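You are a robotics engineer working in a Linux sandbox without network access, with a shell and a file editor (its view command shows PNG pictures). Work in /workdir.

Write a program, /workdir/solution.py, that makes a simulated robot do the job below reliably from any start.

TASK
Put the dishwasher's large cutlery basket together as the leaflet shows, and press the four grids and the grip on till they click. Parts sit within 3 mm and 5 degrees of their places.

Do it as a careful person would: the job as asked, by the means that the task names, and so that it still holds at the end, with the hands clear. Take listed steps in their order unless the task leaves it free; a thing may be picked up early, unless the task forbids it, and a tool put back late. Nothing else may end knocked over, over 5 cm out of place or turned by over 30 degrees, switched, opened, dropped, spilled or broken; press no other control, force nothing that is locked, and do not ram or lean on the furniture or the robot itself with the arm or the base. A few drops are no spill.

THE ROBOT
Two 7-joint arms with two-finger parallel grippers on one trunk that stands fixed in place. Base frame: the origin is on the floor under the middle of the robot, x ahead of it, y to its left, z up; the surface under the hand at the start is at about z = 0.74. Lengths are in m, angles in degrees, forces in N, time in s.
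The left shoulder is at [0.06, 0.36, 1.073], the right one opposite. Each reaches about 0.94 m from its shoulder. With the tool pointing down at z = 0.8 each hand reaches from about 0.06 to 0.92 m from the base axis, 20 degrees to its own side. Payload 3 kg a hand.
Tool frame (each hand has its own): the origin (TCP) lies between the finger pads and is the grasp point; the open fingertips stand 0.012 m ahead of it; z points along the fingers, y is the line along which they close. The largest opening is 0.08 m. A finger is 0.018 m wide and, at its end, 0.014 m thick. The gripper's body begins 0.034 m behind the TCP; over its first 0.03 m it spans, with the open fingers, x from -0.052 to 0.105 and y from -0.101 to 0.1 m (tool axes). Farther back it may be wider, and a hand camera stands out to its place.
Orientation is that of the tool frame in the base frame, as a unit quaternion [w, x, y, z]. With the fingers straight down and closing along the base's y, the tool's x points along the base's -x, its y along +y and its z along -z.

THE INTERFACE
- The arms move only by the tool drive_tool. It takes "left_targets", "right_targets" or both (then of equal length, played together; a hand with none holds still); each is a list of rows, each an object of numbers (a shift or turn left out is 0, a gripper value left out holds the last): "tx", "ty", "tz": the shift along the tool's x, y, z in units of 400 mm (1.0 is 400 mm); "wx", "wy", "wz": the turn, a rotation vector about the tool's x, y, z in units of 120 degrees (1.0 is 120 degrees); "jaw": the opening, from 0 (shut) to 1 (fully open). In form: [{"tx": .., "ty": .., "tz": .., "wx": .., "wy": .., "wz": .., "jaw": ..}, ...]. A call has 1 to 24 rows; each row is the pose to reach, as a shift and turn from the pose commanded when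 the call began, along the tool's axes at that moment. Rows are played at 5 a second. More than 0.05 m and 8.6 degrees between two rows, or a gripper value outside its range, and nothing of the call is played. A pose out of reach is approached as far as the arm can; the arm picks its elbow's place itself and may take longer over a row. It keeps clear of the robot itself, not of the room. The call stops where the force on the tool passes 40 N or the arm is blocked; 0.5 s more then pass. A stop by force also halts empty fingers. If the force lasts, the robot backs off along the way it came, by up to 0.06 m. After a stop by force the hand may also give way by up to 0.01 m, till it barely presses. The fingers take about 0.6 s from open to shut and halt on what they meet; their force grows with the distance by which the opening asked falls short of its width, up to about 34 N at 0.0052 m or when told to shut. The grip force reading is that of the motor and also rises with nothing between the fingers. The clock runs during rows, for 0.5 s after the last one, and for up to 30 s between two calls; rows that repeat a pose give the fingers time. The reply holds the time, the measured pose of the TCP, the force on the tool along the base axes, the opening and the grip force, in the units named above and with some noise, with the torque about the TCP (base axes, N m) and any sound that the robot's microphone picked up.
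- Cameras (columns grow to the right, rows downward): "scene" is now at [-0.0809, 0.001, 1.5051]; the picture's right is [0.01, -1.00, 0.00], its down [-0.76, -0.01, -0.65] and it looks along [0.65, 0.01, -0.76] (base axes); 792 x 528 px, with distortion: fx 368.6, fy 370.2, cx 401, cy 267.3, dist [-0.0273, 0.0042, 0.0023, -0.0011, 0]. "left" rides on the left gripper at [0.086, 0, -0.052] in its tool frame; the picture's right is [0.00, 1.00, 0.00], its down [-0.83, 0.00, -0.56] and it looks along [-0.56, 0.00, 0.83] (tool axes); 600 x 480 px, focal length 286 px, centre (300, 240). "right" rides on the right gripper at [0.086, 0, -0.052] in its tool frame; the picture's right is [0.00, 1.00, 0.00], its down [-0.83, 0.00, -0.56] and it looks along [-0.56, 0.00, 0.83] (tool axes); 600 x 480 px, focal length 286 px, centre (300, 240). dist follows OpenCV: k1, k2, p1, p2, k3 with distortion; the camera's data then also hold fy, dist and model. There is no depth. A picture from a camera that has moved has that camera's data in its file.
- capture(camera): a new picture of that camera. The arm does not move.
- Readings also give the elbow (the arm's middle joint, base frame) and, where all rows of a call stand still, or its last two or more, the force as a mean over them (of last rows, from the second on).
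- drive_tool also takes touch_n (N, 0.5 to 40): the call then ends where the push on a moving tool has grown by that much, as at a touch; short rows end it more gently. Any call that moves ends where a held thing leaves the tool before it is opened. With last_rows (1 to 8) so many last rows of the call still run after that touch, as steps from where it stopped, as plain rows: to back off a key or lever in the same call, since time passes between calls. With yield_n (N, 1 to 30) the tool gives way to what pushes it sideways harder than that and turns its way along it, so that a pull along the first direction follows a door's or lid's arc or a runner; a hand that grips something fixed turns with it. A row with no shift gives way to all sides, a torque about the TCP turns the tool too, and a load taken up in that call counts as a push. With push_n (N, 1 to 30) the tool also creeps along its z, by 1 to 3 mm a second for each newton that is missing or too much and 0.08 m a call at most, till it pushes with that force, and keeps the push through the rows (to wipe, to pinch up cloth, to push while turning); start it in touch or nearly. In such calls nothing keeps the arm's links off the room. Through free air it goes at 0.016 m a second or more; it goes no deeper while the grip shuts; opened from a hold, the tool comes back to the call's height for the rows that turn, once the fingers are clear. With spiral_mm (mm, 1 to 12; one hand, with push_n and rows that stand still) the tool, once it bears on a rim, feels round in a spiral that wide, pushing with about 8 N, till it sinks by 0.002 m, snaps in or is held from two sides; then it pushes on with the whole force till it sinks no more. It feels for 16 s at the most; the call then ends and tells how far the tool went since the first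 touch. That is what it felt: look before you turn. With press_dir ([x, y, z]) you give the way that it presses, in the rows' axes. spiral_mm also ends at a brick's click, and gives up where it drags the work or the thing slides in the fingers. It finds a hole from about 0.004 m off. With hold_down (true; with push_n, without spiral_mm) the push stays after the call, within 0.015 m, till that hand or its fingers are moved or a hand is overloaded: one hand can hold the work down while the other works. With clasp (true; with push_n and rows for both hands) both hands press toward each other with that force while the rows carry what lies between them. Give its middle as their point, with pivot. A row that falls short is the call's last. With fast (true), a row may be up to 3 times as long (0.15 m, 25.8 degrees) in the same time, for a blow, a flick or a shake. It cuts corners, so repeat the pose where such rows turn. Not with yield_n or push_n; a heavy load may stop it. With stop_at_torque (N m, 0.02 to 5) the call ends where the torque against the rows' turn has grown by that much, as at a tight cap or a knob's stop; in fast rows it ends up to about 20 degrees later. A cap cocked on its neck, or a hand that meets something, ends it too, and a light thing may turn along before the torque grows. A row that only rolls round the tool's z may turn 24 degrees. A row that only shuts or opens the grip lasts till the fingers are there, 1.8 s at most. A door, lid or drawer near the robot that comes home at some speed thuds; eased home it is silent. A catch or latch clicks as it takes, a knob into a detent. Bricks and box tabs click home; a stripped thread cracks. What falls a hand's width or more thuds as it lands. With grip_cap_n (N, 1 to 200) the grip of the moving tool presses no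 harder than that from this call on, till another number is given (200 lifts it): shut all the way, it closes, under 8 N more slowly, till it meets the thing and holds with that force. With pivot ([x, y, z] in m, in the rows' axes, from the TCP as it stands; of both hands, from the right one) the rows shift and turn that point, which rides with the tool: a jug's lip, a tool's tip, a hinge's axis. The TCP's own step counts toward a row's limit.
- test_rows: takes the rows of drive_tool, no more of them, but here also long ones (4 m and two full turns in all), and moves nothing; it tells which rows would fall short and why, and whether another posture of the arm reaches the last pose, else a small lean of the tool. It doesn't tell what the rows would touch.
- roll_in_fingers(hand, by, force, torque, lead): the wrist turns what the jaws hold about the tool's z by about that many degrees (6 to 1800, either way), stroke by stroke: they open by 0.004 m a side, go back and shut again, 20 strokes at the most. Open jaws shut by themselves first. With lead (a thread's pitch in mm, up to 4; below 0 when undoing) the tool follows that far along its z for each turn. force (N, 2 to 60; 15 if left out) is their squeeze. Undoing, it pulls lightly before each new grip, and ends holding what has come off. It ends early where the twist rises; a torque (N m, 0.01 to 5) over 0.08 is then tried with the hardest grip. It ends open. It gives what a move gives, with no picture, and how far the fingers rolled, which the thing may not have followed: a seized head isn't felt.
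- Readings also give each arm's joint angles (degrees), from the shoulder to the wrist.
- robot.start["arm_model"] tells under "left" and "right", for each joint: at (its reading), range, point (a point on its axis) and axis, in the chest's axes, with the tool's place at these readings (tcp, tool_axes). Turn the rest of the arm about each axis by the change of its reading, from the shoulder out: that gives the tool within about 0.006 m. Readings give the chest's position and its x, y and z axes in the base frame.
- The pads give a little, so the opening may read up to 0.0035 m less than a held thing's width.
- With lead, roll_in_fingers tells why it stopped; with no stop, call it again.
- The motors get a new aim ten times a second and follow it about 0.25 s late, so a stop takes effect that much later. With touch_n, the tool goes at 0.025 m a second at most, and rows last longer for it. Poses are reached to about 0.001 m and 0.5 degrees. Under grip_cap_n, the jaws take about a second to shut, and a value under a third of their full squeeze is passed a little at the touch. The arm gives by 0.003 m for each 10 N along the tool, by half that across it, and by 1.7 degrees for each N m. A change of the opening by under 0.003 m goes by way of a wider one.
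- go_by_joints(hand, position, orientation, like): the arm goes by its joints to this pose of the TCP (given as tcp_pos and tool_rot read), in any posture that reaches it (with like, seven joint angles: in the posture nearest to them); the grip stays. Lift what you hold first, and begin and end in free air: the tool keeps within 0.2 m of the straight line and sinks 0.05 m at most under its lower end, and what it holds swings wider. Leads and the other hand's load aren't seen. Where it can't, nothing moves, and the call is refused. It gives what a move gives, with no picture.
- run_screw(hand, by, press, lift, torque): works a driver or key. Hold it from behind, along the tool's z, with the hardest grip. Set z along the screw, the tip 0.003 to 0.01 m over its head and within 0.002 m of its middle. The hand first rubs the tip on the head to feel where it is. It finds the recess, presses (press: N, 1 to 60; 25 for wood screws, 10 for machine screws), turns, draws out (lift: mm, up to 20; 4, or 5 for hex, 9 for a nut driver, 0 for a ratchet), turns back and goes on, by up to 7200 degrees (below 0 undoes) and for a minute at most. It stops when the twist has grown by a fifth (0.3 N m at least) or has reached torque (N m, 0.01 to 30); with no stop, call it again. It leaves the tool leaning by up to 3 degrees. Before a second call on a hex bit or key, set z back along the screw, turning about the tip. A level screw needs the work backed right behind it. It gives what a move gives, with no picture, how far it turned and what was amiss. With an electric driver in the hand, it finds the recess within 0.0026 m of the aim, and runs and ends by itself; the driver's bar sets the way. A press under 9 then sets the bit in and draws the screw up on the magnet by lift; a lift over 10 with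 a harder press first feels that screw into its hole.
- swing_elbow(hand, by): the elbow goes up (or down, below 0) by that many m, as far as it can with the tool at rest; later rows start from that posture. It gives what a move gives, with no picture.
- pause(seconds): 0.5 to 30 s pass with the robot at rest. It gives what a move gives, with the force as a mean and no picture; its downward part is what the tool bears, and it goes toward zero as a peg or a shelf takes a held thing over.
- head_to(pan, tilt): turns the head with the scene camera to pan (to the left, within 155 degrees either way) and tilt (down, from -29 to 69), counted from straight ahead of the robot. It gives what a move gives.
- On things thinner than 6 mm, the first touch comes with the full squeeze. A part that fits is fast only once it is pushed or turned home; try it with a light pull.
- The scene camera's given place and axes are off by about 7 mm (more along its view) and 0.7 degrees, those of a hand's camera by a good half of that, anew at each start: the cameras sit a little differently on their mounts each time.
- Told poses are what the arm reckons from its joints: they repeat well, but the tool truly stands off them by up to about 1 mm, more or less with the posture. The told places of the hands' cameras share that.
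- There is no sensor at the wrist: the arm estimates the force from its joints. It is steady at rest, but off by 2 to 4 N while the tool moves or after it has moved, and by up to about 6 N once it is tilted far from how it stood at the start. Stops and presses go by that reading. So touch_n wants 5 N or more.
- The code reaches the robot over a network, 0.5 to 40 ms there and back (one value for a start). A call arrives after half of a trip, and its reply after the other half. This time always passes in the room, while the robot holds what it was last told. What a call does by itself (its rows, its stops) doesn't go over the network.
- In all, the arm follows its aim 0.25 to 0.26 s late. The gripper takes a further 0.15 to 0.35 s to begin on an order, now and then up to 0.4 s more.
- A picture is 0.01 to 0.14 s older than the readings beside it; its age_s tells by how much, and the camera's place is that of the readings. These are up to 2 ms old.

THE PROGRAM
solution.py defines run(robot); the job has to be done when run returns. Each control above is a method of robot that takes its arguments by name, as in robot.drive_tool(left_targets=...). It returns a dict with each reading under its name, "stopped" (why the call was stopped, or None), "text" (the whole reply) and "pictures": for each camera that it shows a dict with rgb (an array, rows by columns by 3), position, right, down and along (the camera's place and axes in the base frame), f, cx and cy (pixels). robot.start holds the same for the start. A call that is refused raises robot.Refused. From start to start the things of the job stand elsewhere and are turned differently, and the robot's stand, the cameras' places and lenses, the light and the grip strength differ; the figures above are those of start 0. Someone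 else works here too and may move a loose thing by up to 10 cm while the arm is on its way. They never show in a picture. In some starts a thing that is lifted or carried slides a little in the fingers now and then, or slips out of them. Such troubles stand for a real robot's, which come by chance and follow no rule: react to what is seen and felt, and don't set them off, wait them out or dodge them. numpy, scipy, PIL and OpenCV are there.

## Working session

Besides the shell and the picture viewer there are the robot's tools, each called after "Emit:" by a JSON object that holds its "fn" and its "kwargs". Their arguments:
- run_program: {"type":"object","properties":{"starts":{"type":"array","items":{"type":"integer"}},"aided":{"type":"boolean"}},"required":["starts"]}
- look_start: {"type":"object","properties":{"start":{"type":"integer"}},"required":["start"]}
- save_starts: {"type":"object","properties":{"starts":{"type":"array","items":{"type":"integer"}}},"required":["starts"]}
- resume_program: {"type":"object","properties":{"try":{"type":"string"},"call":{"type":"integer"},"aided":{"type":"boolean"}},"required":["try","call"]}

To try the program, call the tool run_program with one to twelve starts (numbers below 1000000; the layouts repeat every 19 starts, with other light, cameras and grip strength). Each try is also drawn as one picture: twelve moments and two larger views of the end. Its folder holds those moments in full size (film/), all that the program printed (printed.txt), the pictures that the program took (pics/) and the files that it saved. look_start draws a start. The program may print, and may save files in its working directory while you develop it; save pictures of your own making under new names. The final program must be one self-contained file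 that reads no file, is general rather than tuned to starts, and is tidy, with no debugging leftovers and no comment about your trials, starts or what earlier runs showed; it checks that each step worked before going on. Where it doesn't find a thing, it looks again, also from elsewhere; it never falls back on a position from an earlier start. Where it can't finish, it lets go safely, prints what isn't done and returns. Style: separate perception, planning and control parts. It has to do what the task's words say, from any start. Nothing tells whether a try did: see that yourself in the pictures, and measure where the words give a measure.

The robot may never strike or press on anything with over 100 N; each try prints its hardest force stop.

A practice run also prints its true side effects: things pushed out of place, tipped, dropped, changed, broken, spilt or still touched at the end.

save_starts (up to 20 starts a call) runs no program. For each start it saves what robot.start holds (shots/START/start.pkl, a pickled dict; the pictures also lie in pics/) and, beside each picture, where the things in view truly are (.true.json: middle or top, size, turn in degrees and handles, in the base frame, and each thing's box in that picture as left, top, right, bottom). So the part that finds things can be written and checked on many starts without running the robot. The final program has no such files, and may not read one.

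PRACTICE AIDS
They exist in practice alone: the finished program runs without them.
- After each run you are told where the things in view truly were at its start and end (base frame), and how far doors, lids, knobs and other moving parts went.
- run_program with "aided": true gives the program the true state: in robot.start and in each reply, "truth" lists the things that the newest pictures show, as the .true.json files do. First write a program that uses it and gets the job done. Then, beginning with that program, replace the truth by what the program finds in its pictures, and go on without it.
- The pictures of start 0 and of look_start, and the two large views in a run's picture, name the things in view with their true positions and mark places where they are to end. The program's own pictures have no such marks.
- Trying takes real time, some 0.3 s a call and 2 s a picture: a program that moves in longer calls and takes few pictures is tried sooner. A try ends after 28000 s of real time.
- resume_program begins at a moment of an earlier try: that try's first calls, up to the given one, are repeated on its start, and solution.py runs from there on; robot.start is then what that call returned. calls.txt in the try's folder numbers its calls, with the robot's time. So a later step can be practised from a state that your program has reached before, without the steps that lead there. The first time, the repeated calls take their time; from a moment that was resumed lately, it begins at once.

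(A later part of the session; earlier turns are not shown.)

```bash
cd /workdir; cat runs/040_start8/log.txt | tail -120
```

```text
   186 l t=364 n=2 p=[378.   -0.4 801.9] y=-180 l=7 F=[-0. -1.  0.] g=80.0  [ 20  23  25 -10  27]
   187 l t=366 n=9 p=[377.2  -0.5 756.8] y=-180 l=7 F=[-1. -1.  0.] g=80.0 T8 [ 24  30  21 -15  23]
   188 l t=367 n=1 p=[377.2  -0.5 756.8] y=-180 l=7 F=[-1. -1.  0.] g=71.8  [ 24  30  21 -15  23]
   189 l t=368 n=3 p=[377.   -0.  796.6] y=-180 l=7 F=[-0.  1. -1.] g=71.8  [ 20  24  25 -11  27]
   191 l t=374 n=24 p=[464.3  -8.6 911.1] y=-60 l=54 F=[ 1. -2. -4.] g=71.8  [ 37  47  14 -18 113]
   192 l t=376 n=5 p=[465.1  -7.8 799.8] y=-60 l=53 F=[ 1. -0. -2.] g=71.8  [ 38  57  12 -19 104]
   193 l t=378 n=12 p=[465.9  -9.2 775.7] y=-60 l=54 F=[ 2. -2.  0.] g=71.8 T6 stopped in row 8 (left hand): the force on the tool changed by as much as was asked; the commanded pose now lies on the row's line, as far along as th [ 38  61  12 -19 103]
   194 l t=379 n=1 p=[464.6  -9.1 775.8] y=-60 l=54 F=[ 3. -2. -1.] g=80.0  [ 38  60  12 -19 103]
   195 l t=380 n=3 p=[465.1  -8.  835.3] y=-60 l=54 F=[ 1. -0. -2.] g=80.0  [ 38  54  13 -18 106]
== recover
  >> trace grip [457.4   5.4 769.1] yaw -149.8 lean 68.1 err [81.2 -0.1 25.1] -59.8
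   197 l t=385 n=19 p=[ 378.6  519.9 1079.2] y=15 l=0 F=[-0. -0. -0.] g=80.0  [ -9 -36 -16 -10  65]
   199 r t=388 n=14 p=[ 372.4  -75.3 1015.1] y=40 l=0 F=[ 0. -1.  1.] g=80.0  [-98  22 141 -18  53]
   200 pic right
      track basket [-0.86  0.01 -0.03 -0.15  0.08 -0.26] 0.79/0.79/270
  > detect 3.7s grip
        grip [ 758.3 -177.   832.3] yaw 85.9 lean 1.4 err [ 291.3 -196.8   82.3] 71.9
        grip [ 667.5 -161.2  861.5] yaw 86.1 lean 1.9 err [ 200.6 -181.   111.5] 72.1
   202 r t=397 n=14 p=[ 711.4 -120.1  997.2] y=-50 l=5 F=[ 0. -1.  0.] g=80.0  [-121  -38  131   26   64]
   203 pic right
      track grip [ 1.69  1.68  0.74  1.56 -1.65  3.58] 0.56/0.40/147
      track grip [ -9.47 -22.56  -1.15   0.76  -4.97  -8.63] 0.41/0.41/55
  > confirm 1.1s False grip [ 758.3 -177.   832.3] yaw 85.9 lean 1.4 err [ 291.3 -196.8   82.3] 71.9
   205 r t=399 n=4 p=[ 620.1 -104.7 1027.6] y=-50 l=5 F=[ 1. -1. -1.] g=80.0  [-103  -22  124   16   59]
   206 pic right
      track grip [ 0.47  0.78  0.35  0.93 -2.8   5.79] 0.45/0.21/116
      track grip [-6.61 20.97 -1.44  1.32 -2.64 15.43] 0.30/0.30/41
  > confirm 1.0s False grip [ 667.5 -161.2  861.5] yaw 86.1 lean 1.9 err [ 200.6 -181.   111.5] 72.1
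   208 r t=403 n=10 p=[ 500.2 -101.6 1015.3] y=10 l=0 F=[ 0. -1.  1.] g=80.0  [-90   5 122  -5  52]
   209 pic right
      track basket [ 0.52  0.15  0.19 -0.18 -0.07  0.33] 0.89/0.89/666
  > detect 3.5s grip
        grip [442.7  -1.1 747.9] yaw -23.1 lean 89.1 err [-27.4 -28.4 -10. ] -37.1
   211 r t=411 n=6 p=[363.9 -71.8 937. ] y=40 l=5 F=[ 0. -2.  1.] g=80.0  [-93  15 134 -21  33]
   212 pic right
      track grip [-5.6  -4.07 -6.09 -5.26 -0.98  1.36] 0.62/0.47/162
      track grip [  1.71   0.88 -14.65  -2.66   2.6   -3.79] 0.55/0.55/74
  > confirm 1.1s False grip [442.7  -1.1 747.9] yaw -23.1 lean 89.1 err [-27.4 -28.4 -10. ] -37.1
   214 l t=416 n=15 p=[ 658.9  184.6 1015.4] y=-80 l=0 F=[ 0. -2.  1.] g=80.0  [19 16 -2  1 58]
   215 pic left
      track basket [0.3  1.62 0.12 0.13 0.17 0.16] 0.87/0.87/311
  > detect 2.7s grip
        grip [459.1   6.4 741.9] yaw 18.9 lean 22.3 err [ -8.4 -10.6  -8.7] 4.9
   217 r t=424 n=14 p=[ 380.2 -520.9 1078.2] y=-15 l=1 F=[-1. -1. -0.] g=80.0  [-145   57  129  -41   80]
   218 go_by_joints t=429 n=0 p=[ 380.3 -519.9 1080.1] y=-15 l=0 F=[ 0. -1.  0.] g=80.0  [-26 -35   0   0  64]
   220 l t=432 n=8 p=[441.7 107.  937.5] y=-80 l=5 F=[-0. -0.  1.] g=80.0  [27 -4  6  7 34]
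   221 pic left
      track grip [  8.3   -1.38   9.53 -15.19   7.67   0.5 ] 0.89/0.81/200
  > confirm 0.7s True grip [466.8  11.5 750.7] yaw 15.5 lean 38.9 err [-0.4 -3.5 -1.1] 1.5
  >> examine grip [466.8  11.5 750.7] yaw 15.5 lean 38.9 err [-0.4 -3.5 -1.1] 1.5
   223 r t=438 n=20 p=[502.5 -78.8 921.7] y=110 l=10 F=[0. 1. 0.] g=80.0  [20  8 11 14 37]
   224 pic right
   226 l t=439 n=3 p=[432.5 111.7 921.7] y=-70 l=10 F=[ 1. -1.  3.] g=80.0  [27 -4  6 16 26]
   227 pic left
      track grip [ 1.54  2.53  2.25  3.79  2.85 -0.32] 0.75/0.71/186
      track grip [ 0.33  3.17 -2.02  5.72 -0.39 -2.79] 0.76/0.74/189
      track grip [ 2.52 -1.5  -2.19  3.7  -2.87  0.32] 0.75/0.69/187
      track grip [ 0.1  -1.58  2.11  5.67  0.37  2.8 ] 0.77/0.74/192
  > find_slot 2.6s grip [463.6  25.9 753.3] yaw 13.6 lean 58.6 err [-0.9 -0.4 -0.5] -0.4 {'centre': [0.467, 0.02, 0.758], 'yaw': 14.0, 'tilt': 26}
  >> pick grip [463.6  25.9 753.3] yaw 13.6 lean 58.6 err [-0.9 -0.4 -0.5] -0.4
   229 l t=448 n=14 p=[ 380.7  520.4 1079.2] y=15 l=0 F=[2. 0. 1.] g=80.0  [-17 -35  -9  -6  64]
   231 r t=451 n=10 p=[427.9 -25.8 920.6] y=50 l=0 F=[ 1. -0. -1.] g=80.0  [32  5 10 -1 38]
   232 pic right
      track grip [ 0.72  0.13  0.14  2.92  2.2  -1.53] 0.81/0.81/110
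  > confirm 0.4s True grip [464.4  26.  753.3] yaw 14.7 lean 62.0 err [ 0.1 -0.5 -0.9] 0.7
   234 r t=455 n=10 p=[467.7  18.8 819.6] y=104 l=17 F=[-0. -0. -1.] g=80.0  [12 28 28 11 22]
   235 pic right
      track grip [ 0.64  2.36  1.22 11.26 -2.38  1.99] 0.74/0.72/200
  > confirm 0.7s True grip [465.6  26.4 755.7] yaw 13.3 lean 72.3 err [ 0.9 -0.8  0.2] -0.7
   237 r t=457 n=3 p=[467.9  18.3 805.2] y=100 l=28 F=[-1. -1.  0.] g=80.0  [-2 35 41 21 10]
   238 r t=459 n=9 p=[466.9  19.3 774.5] y=100 l=28 F=[-1. -0.  0.] g=80.0 T8 stopped in row 8 (right hand): the force on the tool changed by as much as was asked; the commanded pose now lies on the row's line, as far along as t [ 0 40 39 19  7]
   239 r t=460 n=3 p=[467.3  19.1 833.8] y=100 l=28 F=[-1. -0.  1.] g=80.0  [-5 31 44 21 13]
PRINT Trying again: the fingers didn't get hold of the grip.
  >> examine grip [465.6  26.4 755.7] yaw 13.3 lean 72.3 err [ 0.9 -0.8  0.2] -0.7
   241 r t=462 n=5 p=[485.  -80.4 923.6] y=100 l=10 F=[ 0.  1. -1.] g=80.0  [-4  6 36 10 34]
   242 pic right
   244 l t=466 n=16 p=[449.3 117.7 922.6] y=-80 l=10 F=[-2. -2.  1.] g=80.0  [31 -3  0 16 28]
   245 pic left
      track grip [-1.83  0.89  2.92  0.44 -5.84 -0.44] 0.69/0.61/164
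      track grip [-2.02 -2.56  2.27 -0.31 -0.25  5.71] 0.64/0.57/152
      track grip [-3.53 -0.8  -2.82  0.4   5.87  0.43] 0.68/0.59/161
      track grip [-2.    2.48 -2.27 -0.22  0.25 -5.71] 0.65/0.58/155
  > find_slot 3.1s grip [464.   17.4 748.3] yaw 7.7 lean 22.3 err [-1.   0.2 -1.3] -0.3 {'centre': [0.466, 0.02, 0.757], 'yaw': 8.0, 'tilt': 27}
  >> pick grip [464.   17.4 748.3] yaw 7.7 lean 22.3 err [-1.   0.2 -1.3] -0.3
   247 r t=473 n=18 p=[ 380.9 -519.3 1082.1] y=-15 l=0 F=[-0. -1.  0.] g=80.0  [-44 -36  16  10  65]
   249 l t=475 n=8 p=[430.3  49.5 923.2] y=-40 l=5 F=[ 0. -1.  0.] g=80.0  [34  4  6  0 44]
   250 pic left
      track grip [ 0.84 -1.03 -0.69 -3.5   3.01 -0.18] 0.91/0.91/107
  > confirm 0.3s True grip [464.9  16.3 747.9] yaw 6.4 lean 26.9 err [ 0.3 -0.4 -2. ] -1.6
   252 l t=478 n=9 p=[469.1  22.1 827.6] y=7 l=18 F=[-2.  2.  1.] g=80.0  [30 23  7 27 35]
   253 pic left
      track grip [ 0.72 -0.   -1.14  0.5  -2.5   0.15] 0.89/0.85/221
  > confirm 0.6s True grip [465.4  15.9 746.7] yaw 7.6 lean 25.2 err [ 0.4 -0.9 -3.1] -0.4
   255 l t=480 n=2 p=[469.   22.1 811.3] y=9 l=16 F=[-1. -0. -0.] g=33.5  [31 24  6 26 30]
   256 l t=483 n=9 p=[468.3  21.7 766.1] y=8 l=16 F=[-2. -1.  2.] g=33.5 T8 [30 31  8 28 25]
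   257 l t=488 n=1 p=[468.3  21.8 766.2] y=8 l=16 F=[ 0. -2.  1.] g=15.6  [30 31  8 28 25]
   258 l t=489 n=3 p=[467.6  21.  805.8] y=8 l=16 F=[1. 1. 0.] g=15.2  [31 25  7 27 29]
FETCHED grip 0.0152
   260 l t=495 n=24 p=[381.    1.1 790.6] y=-90 l=0 F=[ 1. -1.  1.] g=15.2  [ 39  22   8 -10  19]
   261 l t=497 n=12 p=[380.3  -0.  770.7] y=-90 l=0 F=[-0.  0.  2.] g=15.2 T6 stopped in row 7 (left hand): the force on the tool changed by as much as was asked; the commanded pose now lies on the row's line, as far along as th [ 39  25   8 -11  17]
   262 l t=498 n=1 p=[379.1  -0.1 771. ] y=-90 l=0 F=[ 1. -0.  0.] g=31.6  [ 39  25   8 -11  17]
   263 l t=499 n=3 p=[379.9   0.2 830.8] y=-90 l=1 F=[-0.  0.  1.] g=31.6  [36 16 12 -7 24]
shove True
  >> shove
   265 l t=503 n=15 p=[ 651.8 -153.2  891.8] y=-80 l=14 F=[-1. -0.  1.] g=23.4  [31 50 12  1 46]
   267 l t=506 n=6 p=[ 651.8 -152.9  831.7] y=-80 l=14 F=[-1.  0.  0.] g=23.4 T8 [31 55 12  0 42]
   268 l t=507 n=1 p=[ 651.8 -152.9  831.7] y=-80 l=14 F=[-1.  0.  1.] g=2.7  [31 55 12  0 42]
   269 l t=509 n=8 p=[ 612.6 -159.2  831.9] y=-81 l=14 F=[ 1. -1.  1.] g=2.7 T10 [34 50 10  2 37]
   270 l t=510 n=1 p=[ 612.6 -159.2  831.9] y=-80 l=14 F=[-2.  0.  1.] g=22.6  [34 50 10  2 37]
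   271 l t=511 n=3 p=[ 611.8 -159.2  892.7] y=-80 l=14 F=[-1. -2. -0.] g=22.6  [33 44 11  2 42]
shove True
  >> shove
   273 l t=513 n=3 p=[ 613.  -159.7  891.4] y=-81 l=0 F=[-2. -1. -1.] g=22.6  [39 50  6 -5 61]
   275 l t=516 n=6 p=[ 612.9 -158.6  831.2] y=-80 l=0 F=[-1.  1.  1.] g=22.6 T8 [40 55  6 -6 56]
   276 l t=517 n=1 p=[ 612.9 -158.7  831.4] y=-81 l=0 F=[-1.  0.  3.] g=2.7  [40 55  6 -6 56]
   277 l t=519 n=9 p=[ 572.3 -165.7  832.2] y=-80 l=0 F=[0. 1. 1.] g=2.7 T10 [41 50  6 -6 52]
   278 l t=520 n=1 p=[ 572.5 -165.6  832.4] y=-80 l=0 F=[0. 1. 1.] g=22.6  [41 50  6 -6 52]
   279 l t=521 n=3 p=[ 572.6 -165.7  892.8] y=-80 l=0 F=[-3. -1.  1.] g=22.6  [41 45  7 -6 57]
   281 l t=526 n=23 p=[ 378.3  520.2 1078.8] y=15 l=0 F=[-1. -1. -0.] g=22.6  [ -1 -38 -23 -15  66]
PRINT calls 281 pics 53 sim 526 real 715 cpu 157
```

```bash
cd /workdir; cat runs/040_start134/log.txt | tail -80; cat dev/e12.py; wc -l dev/p*.py
```

```text
   31 pic left
   33 l t=64 n=13 p=[536.8 -29.4 955.9] y=40 l=0 F=[1. 0. 0.] g=80.0  [ 18  20  23 -10  51]
   34 pic left
      track basket [-0.68 -0.08  5.29 -0.25 -0.37  0.22] 0.87/0.87/653
      track basket [-0.86  0.38  4.29 -0.4   0.14 -0.15] 0.85/0.85/797
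      track basket [-0.43  0.31  4.37 -0.12 -0.35  0.  ] 0.86/0.86/738
      track basket [ 2.4  -0.51  5.58  0.54 -0.2  -0.05] 0.86/0.86/918
  > calibrate 8.1s True [ 1.43 -0.91  3.91  0.38 -0.11 -0.07] 0.84/0.80/3046 basket [536.1  75.2 740. ] yaw 9.2 lean 0.0 err [0.1 0.2 0. ] 0.2
      track leaflet [ -9.86 -11.68  -4.79  -0.57   0.71   0.88] 1.00/0.99/312
  > measure_leaflet 3.0s leaflet [828.4  26.7 744.6] yaw -88.8 lean 30.1 
== overturn grip 68
   36 r t=77 n=6 p=[ 434.2 -379.  1062.8] y=-0 l=10 F=[0. 0. 2.] g=80.0  [-17 -37  14  11  51]
   37 pic right
  > detect 1.1s grip
        grip [ 440.2 -257.7  743.3] yaw 136.4 lean 2.8 err [-449.   -18.     3.3] 67.4
        grip [ 472.3 -224.4  741.4] yaw 135.3 lean 9.9 err [-417.8   14.9    1.3] 66.3
        grip [ 886.6 -239.3  741.5] yaw 64.6 lean 3.3 err [-2.3  1.2  1.5] -4.4
  >> pick grip [ 440.2 -257.7  743.3] yaw 136.4 lean 2.8 err [-449.   -18.     3.3] 67.4
   39 l t=82 n=17 p=[ 382.3  521.  1081.5] y=15 l=0 F=[-0. -3. -1.] g=80.0  [-10 -36 -15 -10  65]
   41 r t=84 n=7 p=[ 410.6 -263.8  922.4] y=10 l=10 F=[-0.  0.  0.] g=80.0  [-10 -13  27   9  47]
   42 pic right
      track grip [ 0.92  0.24 -1.02  4.8   5.62 -2.26] 0.92/0.92/120
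  > confirm 0.2s True grip [ 439.4 -257.2  742.3] yaw 134.1 lean 5.5 err [-449.9  -16.5    2.2] 65.1
   44 r t=87 n=10 p=[ 438.1 -255.8  817.7] y=-46 l=5 F=[-1. -0.  2.] g=80.0  [-10   9  22 -31  17]
   45 pic right
      track grip [-1.57  1.24  3.82 -2.2  -1.98  0.6 ] 0.73/0.67/173
  > confirm 0.4s True grip [ 439.5 -258.8  746.3] yaw 134.6 lean 3.2 err [-449.8  -18.5    6.3] 65.6
   47 r t=89 n=2 p=[ 439.8 -258.7  809. ] y=-45 l=3 F=[-1.  2.  1.] g=34.2  [-12  11  22 -31  12]
   48 r t=91 n=9 p=[ 438.4 -257.3  780.4] y=-46 l=3 F=[-1. -0.  2.] g=34.2 T8 stopped in row 7 (right hand): the force on the tool changed by as much as was asked; the commanded pose now lies on the row's line, as far along as t [ -8  17  15 -43  10]
   49 r t=92 n=3 p=[ 438.7 -257.6  840.4] y=-46 l=3 F=[-0.  0.  0.] g=34.2  [-20   4  33 -16  17]
PRINT FAILED the fingers didn't get hold of the grip
== overturn grid 105
   51 r t=95 n=10 p=[ 587.8 -221.2 1062.8] y=-20 l=10 F=[-1.  0.  0.] g=79.8  [-16  -4  32  -5  49]
   52 pic right
  > detect 0.9s grid
        grid [611.5 -76.5 739.4] yaw 98.3 lean 0.5 err [-0.4  0.5 -0.1] 0.3
        grid [ 752.1 -173.1  740.9] yaw 60.4 lean 4.4 err [ 0.2  0.9 -1.6] 0.4
        grid [ 777.1 -385.3  741.8] yaw 119.0 lean 1.8 err [ 1.7 -0.2 -2.7] -0.0
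   54 r t=98 n=10 p=[ 346.7 -328.5 1082.2] y=40 l=5 F=[0. 0. 1.] g=79.8  [  0 -54   4   7  68]
   55 pic right
  > detect 0.6s grid
  >> pick grid [611.5 -76.5 739.4] yaw 98.3 lean 0.5 err [-0.4  0.5 -0.1] 0.3
PRINT FAILED no grasp takes the grid to its place
== overturn grip -68
  >> pick grip [ 439.5 -258.8  746.3] yaw 134.6 lean 3.2 err [-449.8  -18.5    6.3] 65.6
   57 r t=101 n=8 p=[ 379.  -520.9 1081.3] y=-15 l=0 F=[-0.  0.  0.] g=79.8  [-28 -35   1   1  64]
   59 l t=107 n=24 p=[ 446.1 -215.5  921.8] y=-100 l=5 F=[ 0. -2. -0.] g=80.0  [ 41  38  20 -18  62]
   60 pic left
      track grip [ 1.9   0.62 -5.37  8.83 -0.87 -0.27] 0.89/0.89/116
  > confirm 0.3s True grip [ 437.9 -258.1  740.8] yaw 134.3 lean 8.9 err [-450.4  -17.     0.7] 65.3
   62 l t=110 n=9 p=[ 452.6 -269.3  818.1] y=-46 l=9 F=[-0.  0.  1.] g=80.0  [46 52 14 -4 45]
   63 pic left
      track grip [-10.11   1.39  -4.7    0.66   0.76   0.38] 0.69/0.69/183
      track grip [ 2.25 -0.61 -0.53 -8.66 -0.26  0.28] 0.78/0.78/104
  > confirm 0.8s True grip [ 436.7 -256.2  740.1] yaw 134.6 lean 2.0 err [-452.5  -16.     0.1] 65.6
   65 l t=112 n=3 p=[ 451.  -270.5  802.4] y=-46 l=2 F=[ 1. -2.  2.] g=33.9  [ 52  54   8 -10  47]
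   66 l t=113 n=9 p=[ 449.7 -270.3  780.9] y=-46 l=2 F=[ 2. -1.  1.] g=33.9 T8 stopped in row 7 (left hand): the force on the tool changed by as much as was asked; the commanded pose now lies on the row's line, as far along as th [ 52  56   8 -10  47]
   67 l t=114 n=3 p=[ 450.  -270.   841.2] y=-46 l=2 F=[ 0. -1.  0.] g=33.9  [52 50  9 -9 51]
PRINT FAILED the fingers didn't get hold of the grip
shove True
  >> shove
   69 l t=121 n=24 p=[ 386.6  420.6 1061.8] y=7 l=0 F=[-1. -2. -1.] g=33.9  [ 10 -42 -19 -14  64]
   70 l t=122 n=3 p=[ 379.4  520.7 1079.6] y=15 l=0 F=[ 2. -1. -1.] g=33.9  [  3 -39 -26 -18  67]
   72 r t=127 n=21 p=[619.5  26.8 890.9] y=9 l=14 F=[-2.  0.  1.] g=23.2  [ 12  46  28 -15  71]
   74 r t=130 n=6 p=[621.7  25.9 832.2] y=9 l=14 F=[-1. -0.  2.] g=23.2 T8 [ 13  51  27 -16  66]
   75 r t=131 n=1 p=[621.6  25.8 832. ] y=9 l=14 F=[-1.  0.  2.] g=2.9  [ 13  51  27 -16  66]
   76 r t=133 n=8 p=[614.2  64.4 832.2] y=9 l=14 F=[-0. -0. -0.] g=2.9 T10 [ 17  54  26 -16  68]
   77 r t=134 n=1 p=[614.1  64.4 832.2] y=9 l=14 F=[-1. -1.  0.] g=22.9  [ 17  54  26 -16  68]
   78 r t=135 n=3 p=[614.5  64.9 892.3] y=9 l=14 F=[-1.  2.  1.] g=22.9  [ 17  49  27 -14  73]
shove True
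  >> shove
   80 r t=140 n=21 p=[ 381.1 -520.  1080.6] y=-15 l=0 F=[-1.  2.  0.] g=22.9  [-28 -35   1   1  64]
   82 l t=144 n=16 p=[595.  188.3 890.4] y=10 l=14 F=[-0. -1.  1.] g=22.9  [25 23 -9 11 57]
   84 l t=148 n=6 p=[593.3 187.9 831.9] y=9 l=14 F=[ 1. -3.  1.] g=22.9 T8 [ 26  29 -10  14  51]
   85 l t=149 n=1 p=[593.3 187.9 831.9] y=9 l=14 F=[ 0. -3.  2.] g=2.9  [ 26  29 -10  14  51]
   86 l t=151 n=8 p=[588.6 227.6 831.9] y=9 l=14 F=[ 1. -3. -2.] g=2.9 T10 [ 24  27 -11  14  50]
   87 l t=152 n=1 p=[588.5 227.7 831.9] y=9 l=14 F=[ 0. -2. -2.] g=22.9  [ 24  27 -11  14  50]
   88 l t=153 n=3 p=[588.3 228.2 892.7] y=9 l=14 F=[-2. -2. -1.] g=22.9  [ 24  20 -12  11  56]
   90 l t=156 n=14 p=[ 380.7  520.9 1079.2] y=15 l=0 F=[ 2. -1. -2.] g=22.9  [  3 -39 -27 -18  67]
PRINT calls 90 pics 17 sim 156 real 195 cpu 46

# overturn experiment: tip the grip and a grid over, and right them again
def _log_method(name):
    f = getattr(Job, name)
    def g(self, *a):
        L('  >>', name, *[_d(x) for x in a if isinstance(x, Thing)]); return f(self, *a)
    setattr(Job, name, g)
for _n in ('trace', 'drag', 'hand_over', 'pick', 'shove', 'examine'): _log_method(_n)
def _tilt(t):
    T=[o for o in _st['truth'] or () if o['name'].startswith(_NAMES[t.kind.name]) and 'centre' in o]
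    return T and {k:v for k,v in min(T,key=lambda o:np.linalg.norm(t.middle-o['centre'])).items() if k in ('tilt','yaw','centre')}
_wrap('find_slot', lambda s, r, t, p: '%s %s' % (_d(t), _tilt(t)))
def overturn(job, kind, roll, height):
    hand = next((h for h in job.hands.values() if h.load), None)
    if hand: job.set_aside(hand)
    part = min(job.find(kind), key=lambda p: np.hypot(p.middle[0] - .5, p.middle[1] + .1)); cloud = job.scene.cloud(part)
    if np.hypot(part.middle[0] - .5, part.middle[1]) > .2:
        stops = [place @ turn('z', y) @ kind.resting() for place in free_places(cloud)[:1] for y in (0, 90, 180, 270)]
        part = job.put_down(job.pick(part, stops), stops)
    stops = [place @ turn('z', y) @ kind.resting(turn('x', roll), height) for place in free_places(cloud)[:4] for y in range(0, 360, 30)]
    grasps = top_grasps(GRIP) if kind is GRIP else lying_grasps(part)
    if kind is GRID:
        hand = job.pick(part, [s @ shift(*kind.middle) @ turn('x', 80 - roll) @ shift(*-kind.middle) for s in stops], SIDES, grasps)
        stops = [s @ shift(*kind.middle) @ turn('x', 80 - roll) @ shift(*-kind.middle) for s in stops]
        goal = plan_setting(hand.side, kind, hand.hold, stops, cloud)[1]
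        job.travel(hand, raised(goal @ hand.hold, 0.06))
        hand.move(raised(goal @ shift(*kind.middle) @ turn('x', roll - 80) @ shift(*-kind.middle) @ hand.hold, 0.02)); part = hand.part; hand.release(); hand.rise(.06)
    else:
        part = job.put_down(job.pick(part, stops, SIDES, grasps), stops); job.scene.loose.remove(part)
    job.astray = part
def recover(job, kind, seat):
    if job.astray:
        part, job.astray = job.astray, None; job.trace(part)
    if kind is GRID:
        bad = [p for p in job.scene.known(kind) if p.fallen]
        if not bad: return
        job.scene.loose = [p for p in job.scene.loose if p in bad or p.kind is not kind]
    hand = job.fetch(kind, seat); L('FETCHED', kind.name, hand.gap); job.set_aside(hand)
def run(robot):
    job = _st['job'] = Job(_Robot(robot))
    try:
        job.persist(job.get_ready)
        for kind, roll, height in ((GRIP, 68, .016), (GRID, 105, .042), (GRIP, -68, .016)):
            L('== overturn', kind.name, roll)
            try:
                overturn(job, kind, roll, height); L('== recover'); job.persist(recover, job, kind, STEPS[9 if kind is GRIP else 5][1])
            except Trouble as e: print('FAILED', e)
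        # is a moved basket a side effect?
        b = job.scene.basket; d = Thing(DIVIDER, b.pose @ shift(y=.067) @ shift(z=.002))
        for k in range(2):
            b = job.scene.basket; sign = -1 if (b.pose[:3, 1] @ (1, 0, 0)) < 0 else 1
            s = plan_shove(Thing(DIVIDER, b.pose @ shift(y=.067 * sign)), job.scene); L('shove', s is not None)
            if s: job.shove(*s)
    except Exception: print(traceback.format_exc()[-700:])
    job.clear_away()
    print('calls %d pics %d sim %.0f real %.0f cpu %.0f'%(_st['n'],_st['pics'],_st['t'],time.time()-_t0,time.process_time()))
    79 dev/p0_head.py
   200 dev/p1_shapes.py
   452 dev/p2_vision.py
   323 dev/p3_scene.py
   379 dev/p4_planning.py
   151 dev/p5_control.py
   456 dev/p6_job.py
  2040 total
```

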